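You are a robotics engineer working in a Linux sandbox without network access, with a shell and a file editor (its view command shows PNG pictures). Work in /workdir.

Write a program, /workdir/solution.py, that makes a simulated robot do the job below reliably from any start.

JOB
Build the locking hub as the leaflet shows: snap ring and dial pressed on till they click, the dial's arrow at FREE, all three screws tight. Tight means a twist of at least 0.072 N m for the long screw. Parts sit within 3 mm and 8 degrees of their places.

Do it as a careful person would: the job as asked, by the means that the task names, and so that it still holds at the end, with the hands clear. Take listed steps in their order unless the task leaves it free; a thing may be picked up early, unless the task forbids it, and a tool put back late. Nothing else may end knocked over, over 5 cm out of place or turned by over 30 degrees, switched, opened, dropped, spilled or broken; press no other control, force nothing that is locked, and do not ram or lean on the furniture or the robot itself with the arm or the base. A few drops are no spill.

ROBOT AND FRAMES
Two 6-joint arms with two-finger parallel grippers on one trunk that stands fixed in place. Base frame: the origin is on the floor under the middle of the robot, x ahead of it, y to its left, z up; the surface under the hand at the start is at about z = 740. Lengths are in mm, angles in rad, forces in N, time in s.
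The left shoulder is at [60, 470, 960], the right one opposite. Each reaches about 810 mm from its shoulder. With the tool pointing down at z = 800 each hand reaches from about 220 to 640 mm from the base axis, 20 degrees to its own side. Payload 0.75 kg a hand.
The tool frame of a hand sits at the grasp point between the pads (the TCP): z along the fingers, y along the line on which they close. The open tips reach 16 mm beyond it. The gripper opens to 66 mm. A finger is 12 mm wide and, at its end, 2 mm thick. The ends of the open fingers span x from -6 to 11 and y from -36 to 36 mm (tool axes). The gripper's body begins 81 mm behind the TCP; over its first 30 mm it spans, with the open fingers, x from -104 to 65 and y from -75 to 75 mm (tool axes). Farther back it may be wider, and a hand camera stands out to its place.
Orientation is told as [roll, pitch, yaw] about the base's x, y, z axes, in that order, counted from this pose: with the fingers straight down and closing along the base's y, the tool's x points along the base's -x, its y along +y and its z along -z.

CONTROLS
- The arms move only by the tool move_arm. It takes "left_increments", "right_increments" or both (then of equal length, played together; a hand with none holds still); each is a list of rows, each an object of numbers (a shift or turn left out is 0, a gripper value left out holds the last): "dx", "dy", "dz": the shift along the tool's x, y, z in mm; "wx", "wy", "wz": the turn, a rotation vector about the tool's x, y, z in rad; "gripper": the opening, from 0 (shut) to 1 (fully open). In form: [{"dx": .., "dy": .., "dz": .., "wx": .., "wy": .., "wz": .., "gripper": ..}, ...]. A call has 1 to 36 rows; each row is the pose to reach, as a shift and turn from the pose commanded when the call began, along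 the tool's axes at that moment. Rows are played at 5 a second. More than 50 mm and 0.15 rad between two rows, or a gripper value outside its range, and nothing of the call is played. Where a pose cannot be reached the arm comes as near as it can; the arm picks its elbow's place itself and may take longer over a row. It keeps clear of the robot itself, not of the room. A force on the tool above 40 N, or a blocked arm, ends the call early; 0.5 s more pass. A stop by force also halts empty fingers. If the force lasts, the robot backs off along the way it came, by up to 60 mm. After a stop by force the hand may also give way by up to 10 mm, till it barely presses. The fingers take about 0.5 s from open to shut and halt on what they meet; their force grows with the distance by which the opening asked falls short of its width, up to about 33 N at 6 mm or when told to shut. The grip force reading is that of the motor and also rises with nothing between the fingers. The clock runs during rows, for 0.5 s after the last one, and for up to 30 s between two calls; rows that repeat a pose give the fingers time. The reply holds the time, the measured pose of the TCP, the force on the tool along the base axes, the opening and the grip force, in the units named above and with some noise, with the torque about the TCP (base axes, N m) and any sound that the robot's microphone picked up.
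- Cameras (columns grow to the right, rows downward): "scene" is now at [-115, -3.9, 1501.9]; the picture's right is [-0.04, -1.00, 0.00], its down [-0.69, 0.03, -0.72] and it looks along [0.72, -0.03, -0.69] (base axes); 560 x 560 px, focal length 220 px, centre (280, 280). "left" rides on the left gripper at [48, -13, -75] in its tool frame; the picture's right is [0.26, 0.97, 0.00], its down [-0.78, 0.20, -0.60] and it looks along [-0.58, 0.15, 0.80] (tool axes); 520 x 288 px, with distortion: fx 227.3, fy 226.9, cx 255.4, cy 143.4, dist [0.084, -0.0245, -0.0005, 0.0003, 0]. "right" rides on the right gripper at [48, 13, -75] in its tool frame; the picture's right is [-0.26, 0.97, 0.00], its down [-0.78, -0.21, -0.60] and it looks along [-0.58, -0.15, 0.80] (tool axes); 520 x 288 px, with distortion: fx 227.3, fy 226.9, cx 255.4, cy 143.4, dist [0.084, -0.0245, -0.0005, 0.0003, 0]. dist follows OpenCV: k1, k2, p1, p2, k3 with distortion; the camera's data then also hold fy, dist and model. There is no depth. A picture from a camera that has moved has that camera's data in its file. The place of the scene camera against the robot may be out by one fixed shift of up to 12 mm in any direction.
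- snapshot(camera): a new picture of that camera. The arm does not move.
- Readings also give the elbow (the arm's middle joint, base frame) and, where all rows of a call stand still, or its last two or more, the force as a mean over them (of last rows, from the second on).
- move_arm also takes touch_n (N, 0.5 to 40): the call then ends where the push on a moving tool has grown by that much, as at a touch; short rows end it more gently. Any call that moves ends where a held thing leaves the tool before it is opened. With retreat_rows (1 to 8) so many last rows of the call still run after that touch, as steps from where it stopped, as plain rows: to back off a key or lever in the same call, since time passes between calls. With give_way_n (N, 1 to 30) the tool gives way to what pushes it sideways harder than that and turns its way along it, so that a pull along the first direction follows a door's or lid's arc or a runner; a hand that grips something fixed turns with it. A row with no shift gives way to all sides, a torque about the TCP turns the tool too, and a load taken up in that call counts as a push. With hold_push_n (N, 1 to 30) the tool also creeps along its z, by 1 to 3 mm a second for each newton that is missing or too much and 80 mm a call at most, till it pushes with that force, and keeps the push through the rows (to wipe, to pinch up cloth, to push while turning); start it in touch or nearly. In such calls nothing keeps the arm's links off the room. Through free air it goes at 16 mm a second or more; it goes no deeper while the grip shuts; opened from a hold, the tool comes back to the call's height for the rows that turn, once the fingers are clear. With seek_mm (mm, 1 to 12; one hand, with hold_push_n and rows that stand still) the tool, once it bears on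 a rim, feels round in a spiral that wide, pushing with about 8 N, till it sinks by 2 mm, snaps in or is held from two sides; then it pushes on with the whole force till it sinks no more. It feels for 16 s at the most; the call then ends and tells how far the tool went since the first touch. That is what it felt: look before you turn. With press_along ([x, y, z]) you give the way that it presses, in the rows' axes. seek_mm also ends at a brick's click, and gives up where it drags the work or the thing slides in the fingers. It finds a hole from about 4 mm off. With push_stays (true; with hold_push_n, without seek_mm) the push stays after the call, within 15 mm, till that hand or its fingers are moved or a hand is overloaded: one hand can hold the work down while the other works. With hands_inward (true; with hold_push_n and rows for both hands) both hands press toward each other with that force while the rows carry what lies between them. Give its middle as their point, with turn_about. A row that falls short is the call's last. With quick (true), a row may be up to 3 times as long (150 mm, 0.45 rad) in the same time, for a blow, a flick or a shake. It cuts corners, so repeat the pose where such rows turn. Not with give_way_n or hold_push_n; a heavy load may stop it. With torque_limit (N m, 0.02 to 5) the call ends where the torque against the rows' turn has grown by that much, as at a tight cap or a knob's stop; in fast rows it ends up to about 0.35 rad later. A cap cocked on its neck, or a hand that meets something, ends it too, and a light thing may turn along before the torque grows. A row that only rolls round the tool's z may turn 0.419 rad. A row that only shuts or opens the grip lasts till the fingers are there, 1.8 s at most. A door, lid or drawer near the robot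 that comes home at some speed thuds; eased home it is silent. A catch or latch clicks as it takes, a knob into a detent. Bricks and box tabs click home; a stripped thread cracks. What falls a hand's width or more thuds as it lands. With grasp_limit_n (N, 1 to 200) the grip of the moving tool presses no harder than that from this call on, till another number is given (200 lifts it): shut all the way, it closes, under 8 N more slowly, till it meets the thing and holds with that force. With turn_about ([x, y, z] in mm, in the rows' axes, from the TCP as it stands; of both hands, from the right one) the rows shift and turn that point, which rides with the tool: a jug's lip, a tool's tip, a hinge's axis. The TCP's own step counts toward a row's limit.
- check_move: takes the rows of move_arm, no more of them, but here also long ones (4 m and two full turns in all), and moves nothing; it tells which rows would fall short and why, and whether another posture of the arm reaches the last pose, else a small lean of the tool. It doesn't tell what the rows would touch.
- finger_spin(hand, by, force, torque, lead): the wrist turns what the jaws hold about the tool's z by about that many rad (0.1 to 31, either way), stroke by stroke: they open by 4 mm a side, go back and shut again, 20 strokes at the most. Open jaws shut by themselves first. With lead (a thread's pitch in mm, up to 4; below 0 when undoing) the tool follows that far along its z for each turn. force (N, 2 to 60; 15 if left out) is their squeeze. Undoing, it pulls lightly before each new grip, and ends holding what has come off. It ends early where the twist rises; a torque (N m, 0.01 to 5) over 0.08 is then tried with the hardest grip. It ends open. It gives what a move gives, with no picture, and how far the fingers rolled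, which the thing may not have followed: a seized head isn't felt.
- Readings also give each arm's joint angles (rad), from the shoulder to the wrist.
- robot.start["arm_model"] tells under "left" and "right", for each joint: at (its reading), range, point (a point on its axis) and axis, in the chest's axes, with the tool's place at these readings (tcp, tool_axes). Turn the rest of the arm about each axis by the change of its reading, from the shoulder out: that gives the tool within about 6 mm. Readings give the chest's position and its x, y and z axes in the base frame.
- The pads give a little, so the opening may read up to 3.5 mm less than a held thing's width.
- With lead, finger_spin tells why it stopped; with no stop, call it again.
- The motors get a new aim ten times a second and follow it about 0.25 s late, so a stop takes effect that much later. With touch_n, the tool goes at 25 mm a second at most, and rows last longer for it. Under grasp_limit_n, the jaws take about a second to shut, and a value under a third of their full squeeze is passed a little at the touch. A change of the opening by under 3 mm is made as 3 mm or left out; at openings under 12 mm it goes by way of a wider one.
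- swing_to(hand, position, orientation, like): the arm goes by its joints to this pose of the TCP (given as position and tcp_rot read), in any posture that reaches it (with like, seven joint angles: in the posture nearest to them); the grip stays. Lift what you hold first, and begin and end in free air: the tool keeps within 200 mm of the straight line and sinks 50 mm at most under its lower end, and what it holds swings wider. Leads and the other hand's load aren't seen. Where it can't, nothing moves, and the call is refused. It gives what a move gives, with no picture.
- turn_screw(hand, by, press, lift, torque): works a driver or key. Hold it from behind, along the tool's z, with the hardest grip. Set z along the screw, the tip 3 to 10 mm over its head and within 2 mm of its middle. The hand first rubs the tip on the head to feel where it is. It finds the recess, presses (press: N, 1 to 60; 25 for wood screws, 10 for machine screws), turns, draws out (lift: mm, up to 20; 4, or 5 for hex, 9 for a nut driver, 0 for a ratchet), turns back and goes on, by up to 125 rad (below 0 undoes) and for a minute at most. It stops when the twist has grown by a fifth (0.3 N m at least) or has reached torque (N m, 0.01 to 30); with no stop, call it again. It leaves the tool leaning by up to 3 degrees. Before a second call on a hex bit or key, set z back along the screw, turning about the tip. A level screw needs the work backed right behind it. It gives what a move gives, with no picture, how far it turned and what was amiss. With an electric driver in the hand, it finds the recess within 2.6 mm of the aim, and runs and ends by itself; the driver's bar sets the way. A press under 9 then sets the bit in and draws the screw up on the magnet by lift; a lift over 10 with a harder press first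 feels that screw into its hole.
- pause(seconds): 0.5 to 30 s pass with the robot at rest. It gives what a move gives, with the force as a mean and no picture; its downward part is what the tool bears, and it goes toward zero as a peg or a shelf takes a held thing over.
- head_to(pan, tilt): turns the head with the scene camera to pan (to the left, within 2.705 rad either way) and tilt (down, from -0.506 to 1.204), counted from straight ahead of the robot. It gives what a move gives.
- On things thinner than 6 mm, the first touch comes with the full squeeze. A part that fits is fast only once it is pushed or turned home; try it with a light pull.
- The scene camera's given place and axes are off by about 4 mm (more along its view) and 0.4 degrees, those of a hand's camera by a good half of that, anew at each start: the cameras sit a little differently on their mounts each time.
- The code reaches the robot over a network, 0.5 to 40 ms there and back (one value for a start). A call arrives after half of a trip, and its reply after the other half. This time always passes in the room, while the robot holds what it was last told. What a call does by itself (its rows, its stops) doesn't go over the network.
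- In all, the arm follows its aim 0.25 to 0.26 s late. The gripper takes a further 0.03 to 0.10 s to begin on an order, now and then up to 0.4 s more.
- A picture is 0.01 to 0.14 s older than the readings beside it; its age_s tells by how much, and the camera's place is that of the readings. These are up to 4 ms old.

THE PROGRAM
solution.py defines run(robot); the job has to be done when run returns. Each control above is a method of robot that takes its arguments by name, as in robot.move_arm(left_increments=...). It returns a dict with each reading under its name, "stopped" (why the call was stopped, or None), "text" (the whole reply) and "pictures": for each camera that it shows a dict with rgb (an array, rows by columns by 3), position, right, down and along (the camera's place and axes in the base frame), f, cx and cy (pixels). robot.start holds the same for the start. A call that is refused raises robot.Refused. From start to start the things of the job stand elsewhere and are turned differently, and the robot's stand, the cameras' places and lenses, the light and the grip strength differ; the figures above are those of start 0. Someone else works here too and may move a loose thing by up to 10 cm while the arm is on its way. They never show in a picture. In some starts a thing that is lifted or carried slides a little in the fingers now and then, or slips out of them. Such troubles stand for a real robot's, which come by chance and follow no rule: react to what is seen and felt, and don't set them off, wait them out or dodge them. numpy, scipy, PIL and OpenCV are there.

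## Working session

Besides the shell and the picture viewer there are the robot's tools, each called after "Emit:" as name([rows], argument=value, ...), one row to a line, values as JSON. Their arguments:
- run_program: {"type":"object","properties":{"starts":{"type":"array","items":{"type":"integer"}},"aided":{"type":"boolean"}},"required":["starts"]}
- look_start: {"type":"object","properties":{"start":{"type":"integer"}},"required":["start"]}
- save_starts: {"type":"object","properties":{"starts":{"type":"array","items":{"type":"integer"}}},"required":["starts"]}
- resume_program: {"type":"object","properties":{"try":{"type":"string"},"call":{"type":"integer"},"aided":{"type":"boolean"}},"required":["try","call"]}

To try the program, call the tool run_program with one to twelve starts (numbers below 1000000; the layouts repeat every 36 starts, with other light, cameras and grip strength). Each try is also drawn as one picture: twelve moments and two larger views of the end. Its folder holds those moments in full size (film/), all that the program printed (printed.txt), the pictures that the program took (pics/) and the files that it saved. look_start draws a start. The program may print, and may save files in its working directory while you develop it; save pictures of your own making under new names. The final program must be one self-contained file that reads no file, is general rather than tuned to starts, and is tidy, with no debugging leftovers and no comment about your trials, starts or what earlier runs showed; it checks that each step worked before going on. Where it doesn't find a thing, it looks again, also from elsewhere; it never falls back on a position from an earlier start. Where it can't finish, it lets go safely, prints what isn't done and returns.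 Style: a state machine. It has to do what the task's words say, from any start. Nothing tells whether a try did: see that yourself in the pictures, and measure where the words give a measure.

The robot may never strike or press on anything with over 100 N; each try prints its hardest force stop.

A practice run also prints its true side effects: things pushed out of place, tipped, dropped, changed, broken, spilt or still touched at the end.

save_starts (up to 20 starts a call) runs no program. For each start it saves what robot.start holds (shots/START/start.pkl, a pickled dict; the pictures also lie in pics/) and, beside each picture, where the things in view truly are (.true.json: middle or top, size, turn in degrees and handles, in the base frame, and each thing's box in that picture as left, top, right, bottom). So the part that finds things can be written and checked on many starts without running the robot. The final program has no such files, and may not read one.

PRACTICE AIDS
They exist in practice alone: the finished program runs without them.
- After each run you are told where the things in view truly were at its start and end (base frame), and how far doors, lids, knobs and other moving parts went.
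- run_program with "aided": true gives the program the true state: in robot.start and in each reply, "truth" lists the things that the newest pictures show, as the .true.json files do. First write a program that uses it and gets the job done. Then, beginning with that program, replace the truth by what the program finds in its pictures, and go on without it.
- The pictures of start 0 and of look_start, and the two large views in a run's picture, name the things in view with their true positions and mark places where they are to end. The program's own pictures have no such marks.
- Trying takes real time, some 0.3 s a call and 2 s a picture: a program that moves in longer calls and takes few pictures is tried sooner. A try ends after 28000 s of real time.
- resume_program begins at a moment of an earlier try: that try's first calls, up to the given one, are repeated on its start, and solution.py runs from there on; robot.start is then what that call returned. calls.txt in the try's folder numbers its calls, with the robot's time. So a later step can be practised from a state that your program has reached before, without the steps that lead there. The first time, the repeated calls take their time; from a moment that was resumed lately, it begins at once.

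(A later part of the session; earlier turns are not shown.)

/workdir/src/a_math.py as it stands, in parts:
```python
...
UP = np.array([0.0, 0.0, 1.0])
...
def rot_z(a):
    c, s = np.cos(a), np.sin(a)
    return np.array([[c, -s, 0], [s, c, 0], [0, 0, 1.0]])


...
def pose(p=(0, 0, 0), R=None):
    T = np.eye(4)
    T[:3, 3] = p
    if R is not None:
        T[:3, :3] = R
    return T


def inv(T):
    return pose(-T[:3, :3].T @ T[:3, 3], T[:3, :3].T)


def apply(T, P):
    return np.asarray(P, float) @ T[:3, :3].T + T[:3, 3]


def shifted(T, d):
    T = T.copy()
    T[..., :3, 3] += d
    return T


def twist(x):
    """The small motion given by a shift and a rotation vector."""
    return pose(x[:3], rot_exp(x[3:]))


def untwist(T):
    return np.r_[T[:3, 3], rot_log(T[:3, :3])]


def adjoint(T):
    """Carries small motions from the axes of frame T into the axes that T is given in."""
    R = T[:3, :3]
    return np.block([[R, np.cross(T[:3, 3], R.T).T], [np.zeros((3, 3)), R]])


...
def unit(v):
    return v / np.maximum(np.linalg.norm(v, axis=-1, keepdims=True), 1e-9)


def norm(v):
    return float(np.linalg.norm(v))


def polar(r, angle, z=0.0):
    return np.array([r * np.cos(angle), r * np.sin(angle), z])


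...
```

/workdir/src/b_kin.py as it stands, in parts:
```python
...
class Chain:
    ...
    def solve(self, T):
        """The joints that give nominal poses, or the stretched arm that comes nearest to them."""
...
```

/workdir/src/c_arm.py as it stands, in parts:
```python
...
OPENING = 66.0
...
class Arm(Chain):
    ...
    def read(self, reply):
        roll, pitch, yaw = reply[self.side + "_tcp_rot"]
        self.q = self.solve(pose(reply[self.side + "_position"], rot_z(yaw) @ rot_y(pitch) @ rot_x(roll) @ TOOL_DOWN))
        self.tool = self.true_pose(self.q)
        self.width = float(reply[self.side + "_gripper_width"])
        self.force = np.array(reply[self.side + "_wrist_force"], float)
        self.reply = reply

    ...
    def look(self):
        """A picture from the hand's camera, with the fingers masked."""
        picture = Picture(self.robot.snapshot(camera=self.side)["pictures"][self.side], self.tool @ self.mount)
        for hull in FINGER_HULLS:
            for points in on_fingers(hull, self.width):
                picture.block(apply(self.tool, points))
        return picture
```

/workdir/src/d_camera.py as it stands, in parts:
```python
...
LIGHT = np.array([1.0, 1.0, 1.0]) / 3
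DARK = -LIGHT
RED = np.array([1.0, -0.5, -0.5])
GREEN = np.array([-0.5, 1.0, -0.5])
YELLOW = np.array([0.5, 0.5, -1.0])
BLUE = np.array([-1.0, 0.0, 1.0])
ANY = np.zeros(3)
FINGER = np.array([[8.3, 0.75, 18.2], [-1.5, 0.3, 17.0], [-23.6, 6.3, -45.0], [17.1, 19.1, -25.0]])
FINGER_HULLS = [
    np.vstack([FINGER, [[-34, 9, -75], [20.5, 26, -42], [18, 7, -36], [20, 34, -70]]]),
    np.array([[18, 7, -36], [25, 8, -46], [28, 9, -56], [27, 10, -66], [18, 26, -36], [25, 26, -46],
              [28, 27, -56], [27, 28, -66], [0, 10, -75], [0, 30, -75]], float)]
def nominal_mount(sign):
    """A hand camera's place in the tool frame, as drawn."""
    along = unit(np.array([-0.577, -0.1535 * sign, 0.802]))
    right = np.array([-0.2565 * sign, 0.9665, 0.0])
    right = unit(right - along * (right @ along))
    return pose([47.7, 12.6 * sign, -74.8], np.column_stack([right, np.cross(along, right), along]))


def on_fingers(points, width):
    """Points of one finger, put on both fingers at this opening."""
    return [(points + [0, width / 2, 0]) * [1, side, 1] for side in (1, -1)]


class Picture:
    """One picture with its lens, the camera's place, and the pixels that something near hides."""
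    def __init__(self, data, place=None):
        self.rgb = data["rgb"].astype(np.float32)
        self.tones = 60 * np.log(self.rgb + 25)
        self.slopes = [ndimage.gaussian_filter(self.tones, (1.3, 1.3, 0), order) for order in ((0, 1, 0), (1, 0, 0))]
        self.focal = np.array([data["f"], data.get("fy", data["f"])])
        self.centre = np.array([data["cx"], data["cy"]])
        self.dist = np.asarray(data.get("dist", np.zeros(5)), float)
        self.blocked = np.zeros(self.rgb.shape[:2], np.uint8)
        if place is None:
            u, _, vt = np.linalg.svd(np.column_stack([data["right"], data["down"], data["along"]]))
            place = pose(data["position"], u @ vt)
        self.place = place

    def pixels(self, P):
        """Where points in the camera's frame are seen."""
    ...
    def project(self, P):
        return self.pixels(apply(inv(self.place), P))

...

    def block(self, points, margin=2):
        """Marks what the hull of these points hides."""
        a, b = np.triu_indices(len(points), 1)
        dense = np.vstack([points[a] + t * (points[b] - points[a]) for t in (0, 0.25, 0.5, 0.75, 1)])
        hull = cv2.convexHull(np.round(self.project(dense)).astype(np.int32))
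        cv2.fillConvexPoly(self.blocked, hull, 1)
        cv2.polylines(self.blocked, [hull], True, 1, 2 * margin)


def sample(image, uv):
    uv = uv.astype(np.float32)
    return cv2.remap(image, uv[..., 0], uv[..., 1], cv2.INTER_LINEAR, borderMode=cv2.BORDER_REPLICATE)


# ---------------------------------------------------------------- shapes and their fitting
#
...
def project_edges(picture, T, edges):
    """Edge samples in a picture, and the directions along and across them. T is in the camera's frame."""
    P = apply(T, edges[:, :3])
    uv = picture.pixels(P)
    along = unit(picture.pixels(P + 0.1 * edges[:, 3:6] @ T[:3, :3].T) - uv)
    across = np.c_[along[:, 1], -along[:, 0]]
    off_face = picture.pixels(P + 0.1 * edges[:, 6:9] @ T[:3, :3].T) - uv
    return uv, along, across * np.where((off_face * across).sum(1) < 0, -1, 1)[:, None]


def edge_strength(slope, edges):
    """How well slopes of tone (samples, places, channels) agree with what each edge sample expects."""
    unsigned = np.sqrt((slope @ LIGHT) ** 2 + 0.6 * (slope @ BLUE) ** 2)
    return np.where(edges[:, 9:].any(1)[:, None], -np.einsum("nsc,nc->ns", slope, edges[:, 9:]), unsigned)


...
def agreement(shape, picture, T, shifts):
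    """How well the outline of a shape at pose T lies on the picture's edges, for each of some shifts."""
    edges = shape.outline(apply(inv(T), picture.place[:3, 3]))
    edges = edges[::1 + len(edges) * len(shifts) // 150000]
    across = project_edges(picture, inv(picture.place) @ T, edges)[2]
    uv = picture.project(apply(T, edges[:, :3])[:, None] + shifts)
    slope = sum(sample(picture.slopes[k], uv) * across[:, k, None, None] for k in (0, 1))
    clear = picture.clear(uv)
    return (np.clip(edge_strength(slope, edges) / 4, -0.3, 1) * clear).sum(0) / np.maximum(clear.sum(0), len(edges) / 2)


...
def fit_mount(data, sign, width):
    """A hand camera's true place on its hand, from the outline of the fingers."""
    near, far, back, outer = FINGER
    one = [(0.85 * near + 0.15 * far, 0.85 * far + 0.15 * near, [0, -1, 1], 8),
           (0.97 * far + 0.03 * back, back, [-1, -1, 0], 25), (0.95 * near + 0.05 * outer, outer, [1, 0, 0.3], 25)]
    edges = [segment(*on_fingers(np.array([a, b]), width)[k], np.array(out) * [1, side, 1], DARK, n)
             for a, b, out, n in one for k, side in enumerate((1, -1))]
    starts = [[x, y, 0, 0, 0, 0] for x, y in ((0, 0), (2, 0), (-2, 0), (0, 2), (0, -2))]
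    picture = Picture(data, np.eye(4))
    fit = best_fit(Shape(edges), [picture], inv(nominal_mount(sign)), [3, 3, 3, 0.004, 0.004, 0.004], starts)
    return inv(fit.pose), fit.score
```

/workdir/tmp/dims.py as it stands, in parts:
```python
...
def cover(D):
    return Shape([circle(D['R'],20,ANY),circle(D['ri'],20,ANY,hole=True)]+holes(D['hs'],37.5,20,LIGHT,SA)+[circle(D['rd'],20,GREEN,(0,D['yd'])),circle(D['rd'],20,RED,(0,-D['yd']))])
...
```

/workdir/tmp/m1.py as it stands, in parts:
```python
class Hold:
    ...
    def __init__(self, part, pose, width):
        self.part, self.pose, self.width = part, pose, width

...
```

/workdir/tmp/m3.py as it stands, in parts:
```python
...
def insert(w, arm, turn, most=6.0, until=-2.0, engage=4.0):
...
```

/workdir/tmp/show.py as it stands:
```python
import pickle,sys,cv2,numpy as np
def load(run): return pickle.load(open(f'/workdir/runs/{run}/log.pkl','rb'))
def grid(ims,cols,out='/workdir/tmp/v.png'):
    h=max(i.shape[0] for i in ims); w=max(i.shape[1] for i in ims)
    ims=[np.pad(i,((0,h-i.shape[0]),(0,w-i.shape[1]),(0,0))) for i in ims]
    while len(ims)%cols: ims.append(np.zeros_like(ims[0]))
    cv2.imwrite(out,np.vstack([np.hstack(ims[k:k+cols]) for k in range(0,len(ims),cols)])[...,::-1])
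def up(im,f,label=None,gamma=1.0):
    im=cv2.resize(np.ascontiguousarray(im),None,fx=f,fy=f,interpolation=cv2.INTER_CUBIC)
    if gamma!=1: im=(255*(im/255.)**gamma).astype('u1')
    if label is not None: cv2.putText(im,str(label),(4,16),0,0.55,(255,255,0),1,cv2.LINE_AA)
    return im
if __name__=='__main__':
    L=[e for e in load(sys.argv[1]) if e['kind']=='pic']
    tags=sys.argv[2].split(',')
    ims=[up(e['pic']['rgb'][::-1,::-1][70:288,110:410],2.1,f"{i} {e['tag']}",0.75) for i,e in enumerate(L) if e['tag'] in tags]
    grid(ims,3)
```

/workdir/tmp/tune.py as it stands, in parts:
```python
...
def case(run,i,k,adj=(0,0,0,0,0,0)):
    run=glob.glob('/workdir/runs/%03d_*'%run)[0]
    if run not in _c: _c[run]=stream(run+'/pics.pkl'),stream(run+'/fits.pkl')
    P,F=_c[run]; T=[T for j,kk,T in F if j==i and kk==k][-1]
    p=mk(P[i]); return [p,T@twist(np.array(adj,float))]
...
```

View /workdir/tmp/v.png

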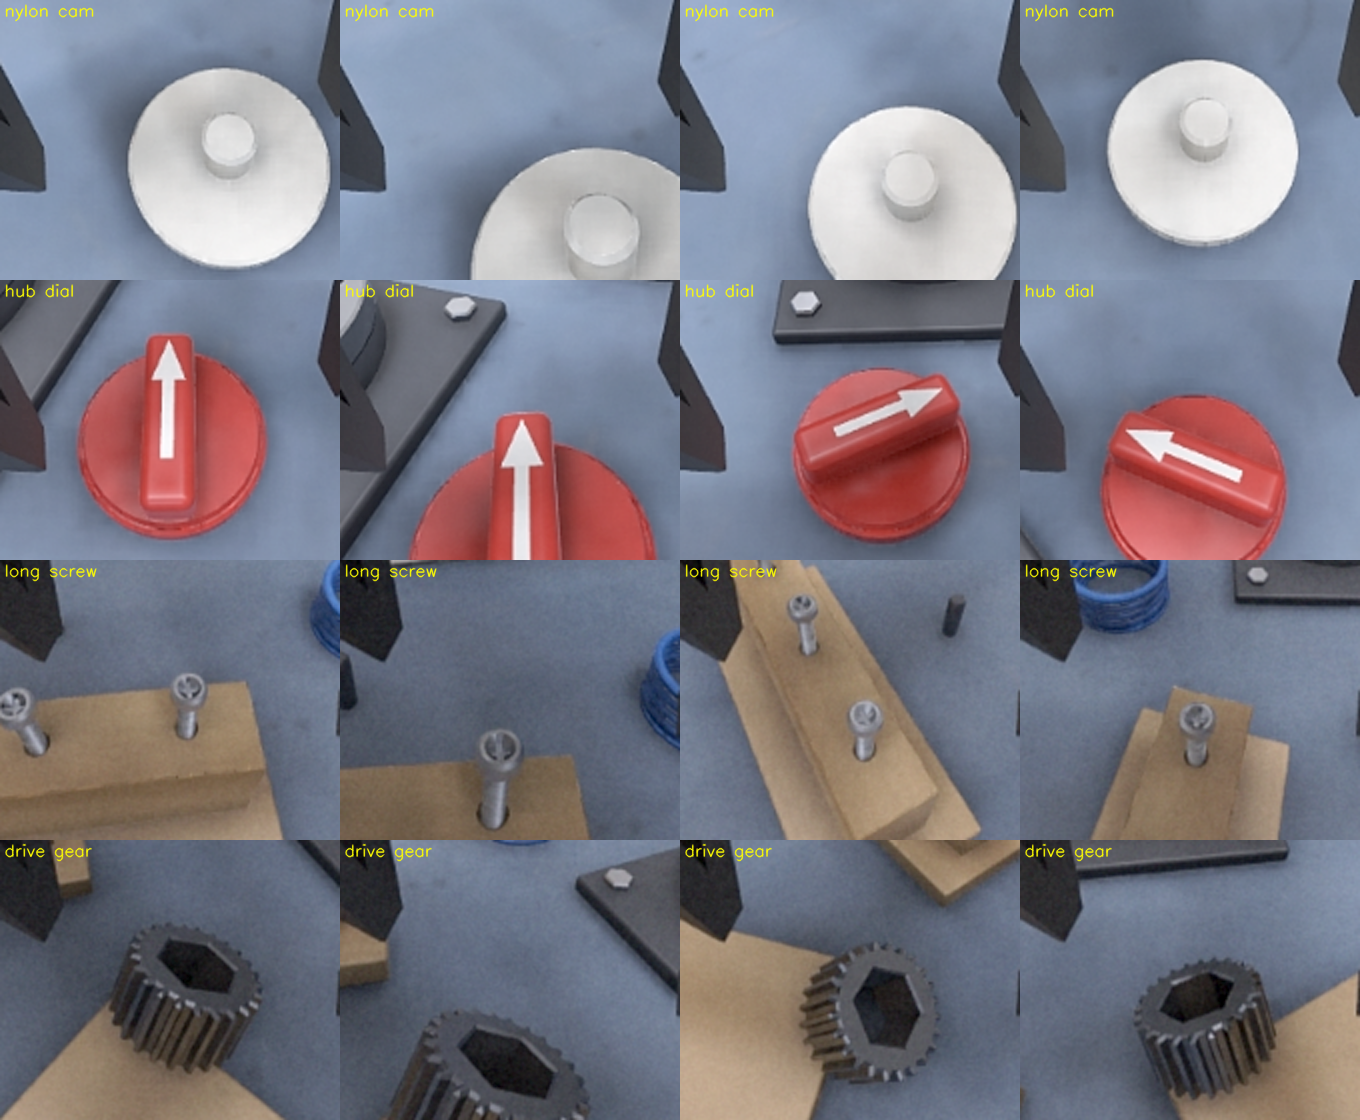

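```bash
cd /workdir && mkdir -p old && cp -r src old/src_v1 && cp tmp/m1.py tmp/m2x.py tmp/m3.py tmp/dev.py old/ && python3 - <<'EOF'
s=open('/workdir/src/d_camera.py').read()
head=s[:s.index('# ---------------------------------------------------------------- shapes and their fitting')]
head=head.replace('self.place = place','self.pose = place').replace('self.place','self.pose')
head=head.replace("    def block(self, points, margin=2):","    def cover(self, points, margin=2):")
open('/workdir/src/d_camera.py','w').write(head.rstrip()+'\n')
EOF
cat > src/d_fit.py <<'EOF'


# ---------------------------------------------------------------- shapes and their fitting
#
# An edge sample is a row of four vectors: its point, the direction of the edge, the direction that
# leads off the face that it bounds, and the tone by which that face stands out from what is beside it.

def polygon(radius, centre=(0, 0), n=None):
    """Corners that run anticlockwise round a circle and close on the first."""
    n = n or int(np.clip(2.6 * radius, 16, 110))
    angles = np.arange(n + 1) * 2 * np.pi / n
    return np.c_[np.cos(angles), np.sin(angles)] * radius / np.cos(np.pi / n) + centre[:2]


def rectangle(half_x, half_y, centre=(0, 0)):
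    return np.array([[1, 1], [-1, 1], [-1, -1], [1, -1], [1, 1]]) * [half_x, half_y] + np.array(centre, float)


def segment(a, b, out, tone, n):
    a, b = np.array(a, float), np.array(b, float)
    t = (np.arange(n)[:, None] + 0.5) / n
    return np.c_[a + t * (b - a), np.tile(np.r_[unit(b - a), out, tone], (n, 1))]


def rim(corners, z, tone, step=2.0, hole=False):
    """Level edges through corners that run anticlockwise round a face, or round a hole in it."""
    corners = np.c_[np.array(corners, float), np.full(len(corners), z)]
    return np.vstack([segment(a, b, unit(np.cross(b - a, -UP if hole else UP)), tone, max(1, int(norm(b - a) / step)))
                      for a, b in zip(corners, corners[1:])])


def circle(radius, z, tone, centre=(0, 0), hole=False):
    return rim(polygon(radius, centre), z, tone, hole=hole)


def tube(outer, z0, z1, inner=0.0, centre=(0, 0)):
    return np.array([centre[0], centre[1], outer, inner, z0, z1], float)


class Wall:
    """An upright wall round a convex solid or a bore. Which of its edges show depends on the eye."""

    def __init__(self, corners, z0, z1, tone, bevel=0.3, foot=True, top=True, brow=None, hole=False, step=2.0):
        self.corners, self.z0, self.z1, self.tone, self.hole, self.step = corners, z0, z1, tone, hole, step
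        self.rims = []
        for wanted, z, way in ((foot, z0, -1), (top, z1, 1)):
            edges = rim(corners, z, tone, step, hole)
            edges[:, :3] -= bevel * (edges[:, 6:9] + way * UP)
            self.rims += [(edges, z, way)] * wanted
        if brow is not None:
            edges = rim(corners, z1, brow, step, hole)
            edges[:, :3] -= 2 * bevel * edges[:, 6:9]
            self.rims.append((edges, z1, -1))

    def outline(self, eye):
        found = [edges[(((eye - edges[:, :3]) * edges[:, 6:9]).sum(1) > 0) != ((eye[2] - z) * way > 0)]
                 for edges, z, way in self.rims]
        to = self.corners[:-1] - eye[:2]
        middle = to.mean(0)
        bearing = np.arctan2(to @ [-middle[1], middle[0]], to @ middle)
        if not self.hole and np.ptp(bearing) < 2.2:
            for k, side in ((bearing.argmax(), 1), (bearing.argmin(), -1)):
                found.append(segment([*self.corners[k], self.z0 + 1], [*self.corners[k], self.z1 - 1],
                                     side * unit(np.cross(UP, [*to[k], 0])), self.tone,
                                     int(max(3, 1.5 * (self.z1 - self.z0) / self.step))))
        return found


class Shape:
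    """A thing's fixed edges, its walls, and the tubes by which it hides what lies behind it."""

    def __init__(self, edges=(), walls=(), tubes=()):
        self.edges, self.walls, self.tubes = list(edges), list(walls), np.array(tubes).reshape(-1, 6)

    def outline(self, eye):
        edges = np.vstack([np.zeros((0, 12)), *self.edges, *(e for wall in self.walls for e in wall.outline(eye))])
        return edges[~self.hides(edges[:, :3], eye)]

    def hides(self, P, eye):
        """Which points cannot be seen from the eye."""
        x, y, outer, inner, z0, z1 = self.tubes.T
        ray = unit(eye - P)[:, :, None]
        climb = np.where(abs(ray[:, 2]) < 1e-6, 1e-6, ray[:, 2])
        first, last = np.sort([(z0 - P[:, 2:]) / climb, (z1 - P[:, 2:]) / climb], 0)
        first, u, v = np.maximum(first, 0.5), P[:, :1] - x, P[:, 1:2] - y
        nearest = np.clip(-(u * ray[:, 0] + v * ray[:, 1]) / (1.000001 - climb ** 2), first, last)
        r = [np.hypot(u + t * ray[:, 0], v + t * ray[:, 1]) for t in (nearest, first, last)]
        return ((first < last) & (r[0] < outer) & (np.maximum(r[1], r[2]) > inner)).any(1)


class Thing:
    """A shape at a pose."""

    def __init__(self, shape, pose):
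        self.shape, self.pose = shape, pose


def project_edges(picture, T, edges):
    """Edge samples in a picture, and the directions along and across them. T is in the camera's frame."""
    P = apply(T, edges[:, :3])
    uv = picture.pixels(P)
    along = unit(picture.pixels(P + 0.1 * edges[:, 3:6] @ T[:3, :3].T) - uv)
    across = np.c_[along[:, 1], -along[:, 0]]
    off_face = picture.pixels(P + 0.1 * edges[:, 6:9] @ T[:3, :3].T) - uv
    return uv, along, across * np.where((off_face * across).sum(1) < 0, -1, 1)[:, None]


def edge_strength(slope, edges):
    """How well slopes of tone (samples, places, channels) agree with what each edge sample expects."""
    unsigned = np.sqrt((slope @ LIGHT) ** 2 + 0.6 * (slope @ BLUE) ** 2)
    return np.where(edges[:, 9:].any(1)[:, None], -np.einsum("nsc,nc->ns", slope, edges[:, 9:]), unsigned)


class Match:
    """The steps in tone that lie across a thing's edge samples in one picture."""

    def __init__(self, picture, T, edges, reach):
        uv, along, across = project_edges(picture, T, edges)
        steps = np.arange(-reach - 1.5, reach + 1.51, 0.5)
        line = uv[:, None] + steps[:, None] * across[:, None]
        profile = sum(sample(picture.tones, line + k * along[:, None]) for k in (-0.8, 0, 0.8)) / 3
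        strength = edge_strength(2 * ndimage.gaussian_filter1d(profile, 1.2, axis=1, order=1, mode="nearest"), edges)
        middle = strength[:, 1:-1]
        peaks = (middle >= strength[:, :-2]) & (middle > strength[:, 2:]) & (middle > 1.5) & picture.clear(line[:, 1:-1])
        merit = np.where(peaks, np.sqrt(abs(middle)) * np.exp(-0.5 * (steps[1:-1] / (0.9 * reach)) ** 2), 0)
        rows, best = np.arange(len(uv)), merit.argmax(1) + 1
        before, peak, after = (strength[rows, best + k] for k in (-1, 0, 1))
        offset = steps[best] + 0.25 * (before - after) / np.minimum(before - 2 * peak + after, -1e-6)
        seen = picture.clear(uv)
        found = seen & (merit.max(1) > 0)
        self.picture, self.seen, self.points, self.across = picture, int(seen.sum()), edges[found, :3], across[found]
        self.targets, self.weights = (uv + across * offset[:, None])[found], np.minimum(peak[found] / 7, 1)

    def weigh(self, T, scale):
        """What the match tells of a small motion of the thing, and where it pulls it."""
        P = apply(T, self.points)
        miss = ((self.targets - self.picture.pixels(P)) * self.across).sum(1)
        gain = self.across * self.picture.focal / P[:, 2:]
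        push = np.c_[gain, -(gain * P[:, :2]).sum(1) / P[:, 2]] @ T[:3, :3]
        J = np.c_[push, np.cross(self.points, push)]
        trust = self.weights / (1 + (miss / scale) ** 2) ** 2
        self.merit = float((np.sqrt(self.weights) / (1 + miss ** 4)).sum())
        return J.T @ (J * trust[:, None]), J.T @ (trust * miss)


def doubt(sigmas, node=None, about=None):
    """The covariance of a pose from its doubts in mm and rad: along its own axes, or those of another frame."""
    A = np.eye(6) if node is None else adjoint(inv(node.pose) @ about)
    return A @ np.diag(np.square(sigmas)) @ A.T


class Fit:
    """Fits things to pictures. Those things and cameras whose doubt is given move; the others stay.

    `riding` names the camera that a thing is carried with. `hiding` lists things that only hide the others.
    """

    def __init__(self, things, pictures, doubts, reaches=(5, 3, 2), starts=(), riding=(), hiding=()):
        self.poses = {node: node.pose for node in (*things, *pictures, *hiding)}
        self.poses.update(starts)
        self.slots = {node: slice(6 * k, 6 * k + 6) for k, node in enumerate(doubts)}
        for reach in reaches:
            views = [(picture, thing, self.visible(thing, picture, (*things, *hiding)))
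                     for picture in pictures for thing in things]
            self.matches = {(picture, thing): Match(picture, self.between(picture, thing), edges, reach)
                            for picture, thing, edges in views if len(edges)}
            for k in range(4):
                self.settle(doubts, dict(riding), max(0.5, 0.35 * reach * 0.7 ** k))

    def between(self, a, b):
        return inv(self.poses[a]) @ self.poses[b]

    def visible(self, thing, picture, others):
        edges = thing.shape.outline(self.between(thing, picture)[:3, 3])
        for other in others:
            if other is not thing:
                edges = edges[~other.shape.hides(apply(self.between(other, thing), edges[:, :3]),
                                                 self.between(other, picture)[:3, 3])]
        return edges

    def settle(self, doubts, riding, scale):
        """One step toward the poses that agree best with the matches and with what was believed."""
        ties = [(*pair, *match.weigh(self.between(*pair), scale)) for pair, match in self.matches.items()]
        for node, covariance in doubts.items():
            carrier, information = riding.get(node), np.linalg.inv(covariance)
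            believed = self.poses[carrier] @ inv(carrier.pose) @ node.pose if carrier else node.pose
            ties.append((carrier, node, information, -information @ untwist(inv(believed) @ self.poses[node])))
        self.information, total = np.zeros((6 * len(doubts),) * 2), np.zeros(6 * len(doubts))
        for a, b, information, pull in ties:
            A = np.zeros((6, len(total)))
            if a in self.slots:
                A[:, self.slots[a]] = -adjoint(self.between(b, a))
            if b in self.slots:
                A[:, self.slots[b]] = np.eye(6)
            self.information += A.T @ information @ A
            total += A.T @ pull
        step = np.linalg.solve(self.information, total)
        for node, slot in self.slots.items():
            self.poses[node] = self.poses[node] @ twist(step[slot])

    def covariance(self, node):
        return np.linalg.inv(self.information)[self.slots[node], self.slots[node]]

    def score(self, *nodes):
        """The share of the edges in view that were found in their places: of all, of a thing, or in a picture."""
        matches = [match for pair, match in self.matches.items() if all(node in pair for node in nodes)]
        return sum(match.merit for match in matches) / max(sum(match.seen for match in matches), 20)


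def agreement(shape, picture, T, shifts):
    """How well the outline of a shape at pose T lies on the picture's edges, for each of some shifts."""
    edges = shape.outline(apply(inv(T), picture.pose[:3, 3]))
    edges = edges[::1 + len(edges) * len(shifts) // 150000]
    across = project_edges(picture, inv(picture.pose) @ T, edges)[2]
    uv = picture.project(apply(T, edges[:, :3])[:, None] + shifts)
    slope = sum(sample(picture.slopes[k], uv) * across[:, k, None, None] for k in (0, 1))
    clear = picture.clear(uv)
    return (np.clip(edge_strength(slope, edges) / 4, -0.3, 1) * clear).sum(0) / np.maximum(clear.sum(0), len(edges) / 2)


def peaks(shape, picture, guesses, span, count):
    """The likeliest poses of a shape among those that lie within `span` mm beside some guesses."""
    step = max(norm(guesses[0][:3, 3] - picture.pose[:3, 3]) / 150.0, span / 40.0)
    ticks = np.arange(-int(span / step), int(span / step) + 1) * step
    shifts, found = np.array([[x, y, 0.0] for x in ticks for y in ticks]), []
    for guess in guesses:
        value = agreement(shape, picture, guess, shifts).reshape(len(ticks), -1)
        found += [(value.flat[k], shifted(guess, shifts[k]))
                  for k in np.flatnonzero(value == ndimage.maximum_filter(value, 5))]
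    return [T for _, T in sorted(found, key=lambda peak: -peak[0])[:count]]


def best_turns(shape, pictures, T, period, count=2):
    """The likeliest turns of a shape about its own axis."""
    turns = [T @ pose(R=rot_z(a)) for a in np.arange(0, period, 0.06)]
    merit = [sum(agreement(shape, picture, S, np.zeros((1, 3)))[0] for picture in pictures) for S in turns]
    best = np.flatnonzero(merit == ndimage.maximum_filter1d(merit, 5, mode="wrap"))
    return [turns[k] for k in sorted(best, key=lambda k: -merit[k])[:count]]


def refine(shape, pictures, T, sigmas, reaches=(5, 3, 2), hiding=()):
    """The score and the pose of a shape that is fitted from a guess."""
    thing = Thing(shape, T)
    fit = Fit([thing], pictures, {thing: doubt(sigmas)}, reaches, hiding=hiding)
    return fit.score(), fit.poses[thing]


def spot(shape, pictures, guesses, span, sigmas, period=0.0, tries=3, hiding=()):
    """Finds a shape near one of some guesses, at any turn if its look repeats only after `period`."""
    starts = peaks(shape, pictures[-1], guesses, span, tries)
    if period:
        centred = [refine(shape, pictures, T, np.r_[sigmas[:5], 1e-3], (4, 2), hiding)[1] for T in starts]
        starts = [S for T in centred for S in best_turns(shape, pictures, T, period)]
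    return max((refine(shape, pictures, T, sigmas, hiding=hiding) for T in starts), key=lambda found: found[0])


def fit_mount(data, sign, width):
    """A hand camera's true place on its hand, from the outline of the fingers."""
    near, far, back, outer = FINGER
    one = [(0.85 * near + 0.15 * far, 0.85 * far + 0.15 * near, [0, -1, 1], 8),
           (0.97 * far + 0.03 * back, back, [-1, -1, 0], 25), (0.95 * near + 0.05 * outer, outer, [1, 0, 0.3], 25)]
    edges = [segment(*on_fingers(np.array([a, b]), width)[k], np.array(out) * [1, side, 1], DARK, n)
             for a, b, out, n in one for k, side in enumerate((1, -1))]
    fingers, picture = Thing(Shape(edges), inv(nominal_mount(sign))), Picture(data, np.eye(4))
    fits = [Fit([fingers], [picture], {fingers: doubt([3, 3, 3, 0.004, 0.004, 0.004])}, (8, 5, 3, 2),
                {fingers: fingers.pose @ pose([x, y, 0])}) for x, y in ((0, 0), (2, 0), (-2, 0), (0, 2), (0, -2))]
    best = max(fits, key=Fit.score)
    return best.score(), inv(best.poses[fingers])
EOF
cat tmp/x3.py; cat tmp/vdraw.py
```

```text
def run(robot):
    robot=Rec(robot); w=Worker(robot); w.fx={}
    for arm in w.arms: arm.mount,sc=fit_mount(robot.start['pictures'][arm.side],arm.sign,arm.width); say(sc)
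    note_truth(w,robot.start['truth'])
    w.base=pose([*BASES[LAYOUT],FLANGE])
    for arm in w.arms: w.study_base(arm); note_truth(w,robot.truth)
    w.park(w.arms[1]); robot.snapshot(camera='scene'); note_truth(w,robot.truth); w.park(w.arms[1])
    say([(p.name,p.pose is not None) for p in w.parts],w.fx.keys())
    checkpoint(w,'cal')
LAYOUT=9
def draw(p,f,crop=150,z=3,label=None,shape=None,T=None):
    shape=shape or f.shape; T=f.pose if T is None else T
    E=shape.outline(apply(inv(T),p.place[:3,3])); uv=p.project(apply(T,E[:,:3])); ok=p.clear(uv)
    im=cv2.resize((255*(p.rgb/255)**.75).astype('u1'),None,fx=z,fy=z,interpolation=cv2.INTER_CUBIC)
    for (u,v),o in zip((uv+.5)*z-.5,ok): cv2.circle(im,(int(round(u)),int(round(v))),1,(255,0,255) if o else (0,120,120),-1)
    c=(p.project(apply(T,E[:,:3].mean(0)))*z).astype(int); k=int(crop*z)
    x0=int(np.clip(c[0]-k//2,0,im.shape[1]-k)); y0=int(np.clip(c[1]-k//2,0,im.shape[0]-k))
    im=im[y0:y0+k,x0:x0+k][::-1,::-1].copy()
    if label is not None: cv2.putText(im,str(label),(4,16),0,0.5,(255,255,0),1,cv2.LINE_AA)
    return im
```

```bash
cd /workdir && cat > src/e_shapes.py <<'EOF'


# ---------------------------------------------------------------- the parts of the hub
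#
# A part's frame lies in the middle of its underside, with its axes as the base's once it is fitted.
# The base's frame lies in the middle of the flange's top.

FLANGE = 770.0
BOLT_CIRCLE = 37.5
SCREW_PLACES = [polar(BOLT_CIRCLE, np.radians(a)) for a in (0, 130, -130)]
PIN_PLACES = [polar(BOLT_CIRCLE, np.radians(a)) for a in (45, -45)]
ARROW = [(1.55, -12.2), (1.55, 7.7), (4.5, 7.7), (0, 20.1), (-4.5, 7.7), (-1.55, 7.7), (-1.55, -12.2), (1.55, -12.2)]


def holes(radius, z, places):
    return [circle(radius, z, LIGHT, place, hole=True) for place in places]


def tabs(inner, outer, half, z, tone, hole=False):
    """The outline of two lugs or keyways, to the left and to the right."""
    corners = np.array([(half, inner), (half, outer), (-half, outer), (-half, inner)])
    return [rim(side * corners, z, tone, 1.0, hole) for side in (1, -1)]


def between_tabs(edges):
    return edges[abs(edges[:, 0]) > 5.5]


def ring(outer, inner, height, tone, bevel):
    return Shape(walls=[Wall(polygon(outer), 0, height, tone, bevel),
                        Wall(polygon(inner), 0, height, tone + 0.5 * LIGHT, bevel, brow=LIGHT, hole=True)],
                 tubes=[tube(outer - 1, 0.5, height - 0.5, inner + 0.8)])


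BASE = Shape([*holes(2.8, 0, SCREW_PLACES), *holes(4.3, 0, PIN_PLACES), circle(7.0, 33, ANY),
              *[circle(4.9, -18.3, LIGHT, corner) for corner in rectangle(46.3, 58.3)[:4]]],
             [Wall(rectangle(58.5, 70.5), -30, -22, DARK, 0.5, step=4.0),
              Wall(polygon(48.0), -22, 0, ANY, 0.3, foot=False, brow=ANY)],
             [tube(47.0, -22, -0.5), tube(9.5, 0, 24), tube(7.5, 0, 32)])
PIN = Shape(walls=[Wall(polygon(4.0), 0, 26, DARK, 0.5)], tubes=[tube(3.4, 0.6, 25.4)])
WASHER = ring(19.0, 11.5, 4, YELLOW, 0.35)
GEAR = Shape([rim([polar(11.8, k * np.pi / 3 + np.pi / 6)[:2] for k in range(7)], 20, LIGHT, 1.5, hole=True)],
             [Wall(polygon(18.4), 0, 20, DARK, 0.5)], [tube(17.5, 0.6, 19.4, 12.5)])
SNAP_RING = ring(14.0, 8.5, 6, YELLOW, 0.3)
SPRING = Shape([circle(20.8, 24.5, BLUE, hole=True)], [Wall(polygon(24.5), 0, 26, BLUE, 0.6)], [tube(23.5, 1, 24, 21.5)])
BODY = Shape([circle(44.6, 34, LIGHT), between_tabs(circle(31.3, 34, LIGHT, hole=True)), *holes(3.2, 34, SCREW_PLACES),
              *holes(4.45, 34, PIN_PLACES), *tabs(32, 35.3, 4.4, 34, LIGHT, hole=True)],
             [Wall(polygon(45.0), 0, 34, ANY, top=False)], [tube(44.2, 0.5, 33.5, 31.5)])
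CLUTCH = Shape(tabs(30, 33.3, 3.1, 14, ANY), [Wall(polygon(29.5), 0, 14, YELLOW, brow=LIGHT)], [tube(28.7, 0.5, 13.5, 20)])
CAM = Shape([circle(6.5, 26, ANY)], [Wall(polygon(27.0), 9, 14, LIGHT), Wall(polygon(7.0), 14, 26, ANY, foot=False, top=False)],
            [tube(26.3, 9.5, 13.5), tube(6.4, 13, 25.5)])
COVER = Shape([circle(8.4, 20, ANY, hole=True), *holes(3.0, 20, SCREW_PLACES), circle(3.2, 20, GREEN, (0, 30.6)),
               circle(3.2, 20, RED, (0, -30.6))], [Wall(polygon(45.0), 0, 20, DARK, brow=ANY)], [tube(44.2, 0.5, 19.5, 7.5)])
SCREW = Shape(walls=[Wall(polygon(4.25), 60, 64, ANY), Wall(polygon(2.5), 0, 60, ANY, top=False)], tubes=[tube(3.8, 60.3, 63.6)])
DIAL = Shape([rim(ARROW, 25, LIGHT, 1.3)], [Wall(polygon(26.5), 0, 7, RED), Wall(rectangle(6.5, 23), 7, 25, RED, 0.6, foot=False)],
             [tube(25.7, 0.5, 6.5), *[tube(5.9, 6, 24.3, centre=(0, y)) for y in np.linspace(-16.5, 16.5, 9)]])


class Part(Thing):
    """A loose part, how it is gripped, and where it goes.

    period: the turn after which it looks the same (0 if round). span: its width between the fingers.
    aside: how far from its axis the fingers close. low: how far above its underside the fingertips end.
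    entry, seat: the height of its underside over the flange where it first meets its mate, and at home.
    """

    def __init__(self, name, shape, radius, height, span, low, entry, seat, period=0.0, aside=0.0, place=(0, 0),
                 squeeze=200.0, spare=7.0, avoid=0.0):
        super().__init__(shape, None)
        self.name, self.radius, self.height, self.period = name, radius, height, period
        self.span, self.low, self.aside, self.squeeze, self.avoid = span, low, aside, squeeze, avoid
        self.opening = min(span + 2 * spare, OPENING)
        self.entry, self.home = entry, pose([place[0], place[1], seat])

    def hull(self, T):
        return apply(T, [polar(self.radius, a, z) for a in np.arange(12) * np.pi / 6 for z in (0, self.height)])


def list_parts():
    """The parts in the leaflet's order."""
    return [*[Part("dowel pin", PIN, 4, 26, 8, 15, 0, -11, place=place) for place in PIN_PLACES],
            Part("bronze thrust washer", WASHER, 19, 4, 38, -2.5, 33, 0),
            Part("drive gear", GEAR, 19, 20, 38, 8, 33, 4, period=np.pi / 3),
            Part("snap ring", SNAP_RING, 14, 6, 28, -0.5, 33, 25),
            Part("return spring", SPRING, 24.5, 26, 49, 15, 30, 0, squeeze=12.0),
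            Part("hub body", BODY, 45, 34, 15, 22, 15, 0, period=2 * np.pi, aside=37.2, avoid=0.45),
            Part("clutch ring", CLUTCH, 33.5, 14, 59, 7, 34, 26, period=np.pi, avoid=0.45),
            Part("nylon cam", CAM, 27, 26, 14, 16, 40, 34),
            Part("hub cover", COVER, 45, 20, 38, 15.5, 50, 34, period=2 * np.pi, aside=25.7, spare=3.0),
            *[Part("long screw", SCREW, 4.5, 64, 8.5, 57, 54, 0, place=place) for place in SCREW_PLACES],
            Part("hub dial", DIAL, 26.5, 25, 13, 11, 66, 54, period=2 * np.pi)]
EOF
sed -i 's/picture.block(/picture.cover(/' src/c_arm.py
cat > tmp/env.py <<'EOF'
import sys,glob,time; sys.path.insert(0,'/workdir/tmp')
from show import *
for f in sorted(glob.glob('/workdir/src/*.py')): exec(compile(open(f).read(),f,'exec'))
np.set_printoptions(precision=2,suppress=True,linewidth=190)
DEG=np.array([1,1,1,57.3,57.3,57.3])
_c={}
def stream(path):
    if path in _c: return _c[path]
    out=[]
    with open(path,'rb') as f:
        while True:
            try: out.append(pickle.load(f))
            except EOFError: _c[path]=out; return out
def last_run(k=-1): return sorted(glob.glob('/workdir/runs/*'))[k]
def rundir(n):
    if n=='-': return last_run()
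    return sorted(glob.glob('/workdir/runs/%03d_*'%int(n)))[0] if str(n).isdigit() else '/workdir/runs/'+n
def mk(e,block=True,other=None):
    p=Picture(e['pic'],e['place'])
    for x in [e]*block+[other]*(other is not None):
        for H in FINGER_HULLS:
            for V in on_fingers(H,x['width']): p.cover(apply(x['tool'],V))
    return p
def overlay(p,things,crop=150,k=440,centre=None,label=None,dots=True,place=None,hiding=(),flip=True):
    """things: [(shape, pose)]"""
    z=k/crop; keep=p.pose
    if place is not None: p.pose=place
    im=cv2.resize((255*(p.rgb/255)**.7).astype('u1'),None,fx=z,fy=z,interpolation=cv2.INTER_CUBIC)
    ts=[Thing(*t) for t in things]
    if dots and ts:
        f=Fit(ts,[p],{},(),hiding=[Thing(*t) for t in hiding])
        for t in ts:
            E=f.visible(t,p,list(f.poses.keys()-{p}))
            if not len(E): continue
            T=f.between(p,t); m=Match(p,T,E,2); uv=p.pixels(apply(T,E[:,:3]))
            for (u,v),o in zip((uv+.5)*z-.5,p.clear(uv)):
                if o: cv2.circle(im,(int(round(u)),int(round(v))),1,(0,255,255),-1)
            uv=p.pixels(apply(T,m.points))
            for (u,v),d in zip((uv+.5)*z-.5,np.linalg.norm(uv-m.targets,axis=1)):
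                if d<1: cv2.circle(im,(int(round(u)),int(round(v))),1,(255,0,255),-1)
    c=(p.project(apply(things[-1][1],[0,0,8]) if centre is None else centre)*z).astype(int); p.pose=keep
    x0=int(np.clip(c[0]-k//2,0,max(0,im.shape[1]-k))); y0=int(np.clip(c[1]-k//2,0,max(0,im.shape[0]-k)))
    im=im[y0:y0+k,x0:x0+k]
    im=(im[::-1,::-1] if flip else im).copy()
    if label is not None: cv2.putText(im,str(label),(4,16),0,0.55,(255,255,0),1,cv2.LINE_AA)
    return im
def tune(score,x,step=0.3,rounds=3,between=None):
    x=np.array(x,float)
    for r in range(rounds):
        if between: between(x)
        base=score(x)
        for k in range(len(x)):
            for d in (step,-step):
                moved=False
                while True:
                    y=x.copy(); y[k]+=d; v=score(y)
                    if v>base+2e-4: x,base,moved=y,v,True
                    else: break
                if moved: break
        step*=0.6
    print('dims',x,'score %.3f'%base); return x
EOF
cat > tmp/t2.py <<'EOF'
exec(open('/workdir/tmp/env.py').read())
def oldfit(run,i,k): return [T for j,kk,T in stream(rundir(run)+'/fits.pkl') if j==i and kk==k][-1]
def opic(run,i,other=None):
    P=stream(rundir(run)+'/pics.pkl'); return mk(P[i],other=None if other is None else P[other])
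if __name__=='__main__':
    ims=[]
    for run,i,o in ((28,4,3),(28,13,14),(28,21,20),(26,4,3),(27,4,3),(30,4,3)):
        p=opic(run,i,o); t=time.time()
        s,T=spot(BASE,[p],[oldfit(run,i,-1)],12,[5,5,5,.03,.03,.03]); print(run,i,round(s,2),untwist(inv(oldfit(run,i,-1))@T)*DEG,time.time()-t)
        ims.append(overlay(p,[(BASE,T)],170,label=(run,i)))
    grid(ims,3)
EOF
python3 tmp/t2.py
```

```text
28 4 0.75 [  1.9  -10.16   2.81  -1.13  -0.69  -0.45] 0.042340755462646484
28 13 0.53 [ 2.53 -9.55  1.69  0.75 -1.05  0.44] 0.03930401802062988
28 21 0.47 [-0.35  0.48  0.1  -0.39 -0.21 -0.16] 0.046109914779663086
26 4 0.75 [ 0.05 -0.42  0.28  0.49  0.24  0.08] 0.04019951820373535
27 4 0.73 [-0.04  0.17  0.07  0.47 -0.03  0.18] 0.0671379566192627
30 4 0.72 [ 0.42 -6.42  1.14 -0.8  -0.84 -0.08] 0.05067920684814453
```

View /workdir/tmp/v.png

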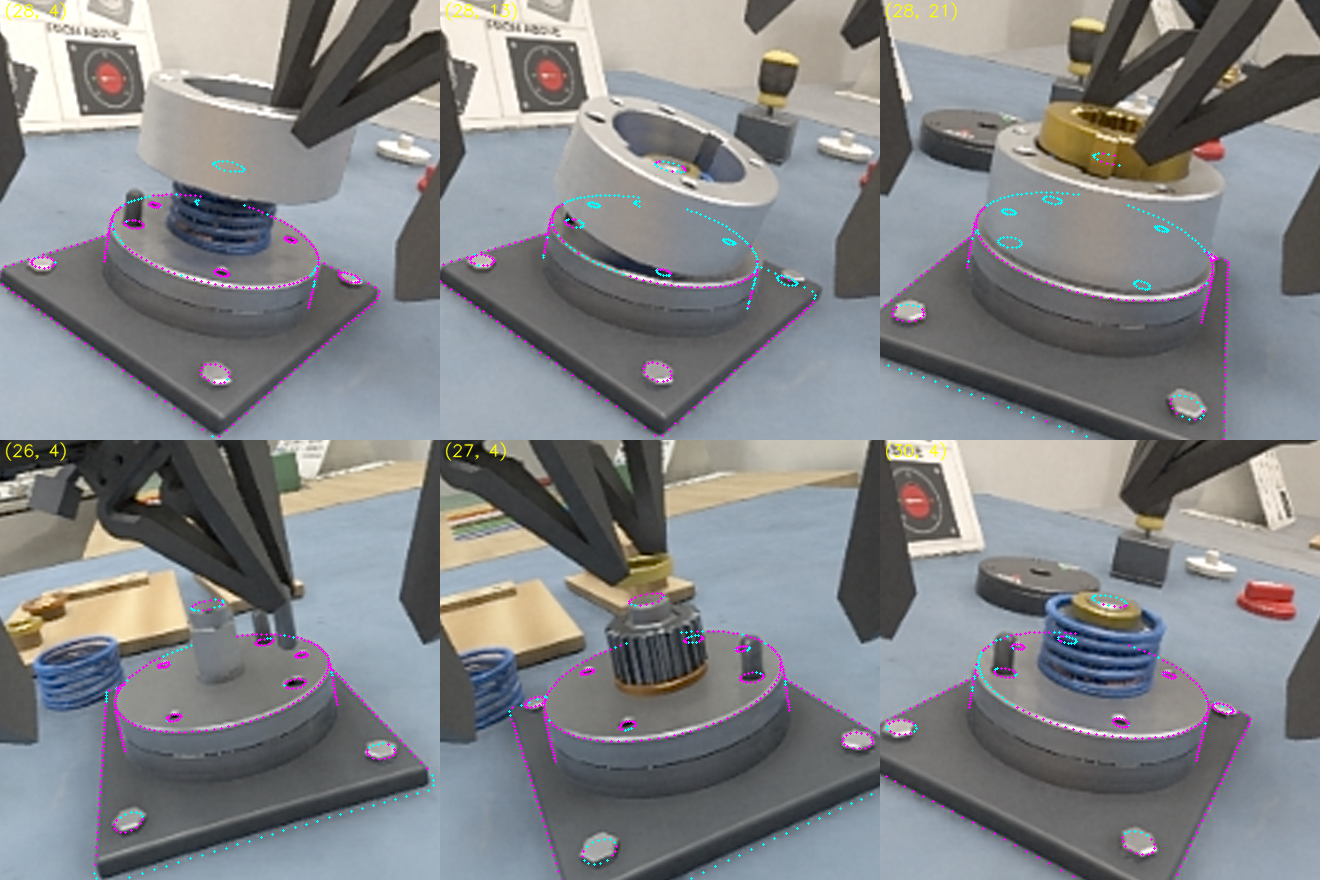

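```bash
cd /workdir && cat > tmp/t3.py <<'EOF'
exec(open('/workdir/tmp/t2.py').read().split("if __name__")[0])
def base(x):
    hx,hy,zt,zb,bev,bx,by,bz,br,fr,fb,h1,h2,sr,sz=x
    return Shape([*holes(h1, 0, SCREW_PLACES), *holes(h2, 0, PIN_PLACES), circle(sr, sz, ANY),
              *[circle(br, bz, LIGHT, corner) for corner in rectangle(bx, by)[:4]]],
             [Wall(rectangle(hx, hy), zb, zt, DARK, bev, step=4.0),
              Wall(polygon(fr), -22, 0, ANY, fb, foot=False, brow=ANY)],
             [tube(47.0, -22, -0.5), tube(9.5, 0, 24), tube(7.5, 0, 32)])
x=[58.5,70.5,-22,-28.5,.5,46.3,58.3,-18.3,4.9,48,.3,2.8,4.3,7,33]
cases=[]
P=stream(rundir(13)+'/pics.pkl')
for i in range(10):
    p=mk(P[i]); s,T=spot(base(x),[p],[pose([552,35,770])],45,[9,9,15,.08,.08,.1],tries=4); cases.append([p,T])
for run,i,o in ((28,4,3),(26,4,3),(27,4,3),(30,4,3),(26,6,5),(26,12,11)):
    p=opic(run,i,o); s,T=spot(base(x),[p],[oldfit(run,i,-1)],12,[5,5,5,.03,.03,.03]); cases.append([p,T])
D=[5,5,5,.05,.05,.05]
def between(x):
    sh=base(x); r=[refine(sh,[p],T,D,(3,2,2)) for p,T in cases]
    for c,(s,T) in zip(cases,r): c[1]=T
    print(np.array([s for s,T in r]))
def score(x):
    sh=base(x); return np.mean([refine(sh,[p],T,D,(2,))[0] for p,T in cases])
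x=tune(score,x,0.4,4,between); between(x)
grid([overlay(cases[k][0],[(base(x),cases[k][1])],210 if k<10 else 170) for k in (0,1,3,7,11,13)],3)
EOF
time python3 tmp/t3.py
```

```text
Traceback (most recent call last):
  File "/workdir/tmp/t3.py", line 15, in <module>
    p=opic(run,i,o); s,T=spot(base(x),[p],[oldfit(run,i,-1)],12,[5,5,5,.03,.03,.03]); cases.append([p,T])
                                           ~~~~~~^^^^^^^^^^
  File "<string>", line 2, in oldfit
IndexError: list index out of range

real	0m3.411s
user	0m3.197s
sys	0m0.374s
```

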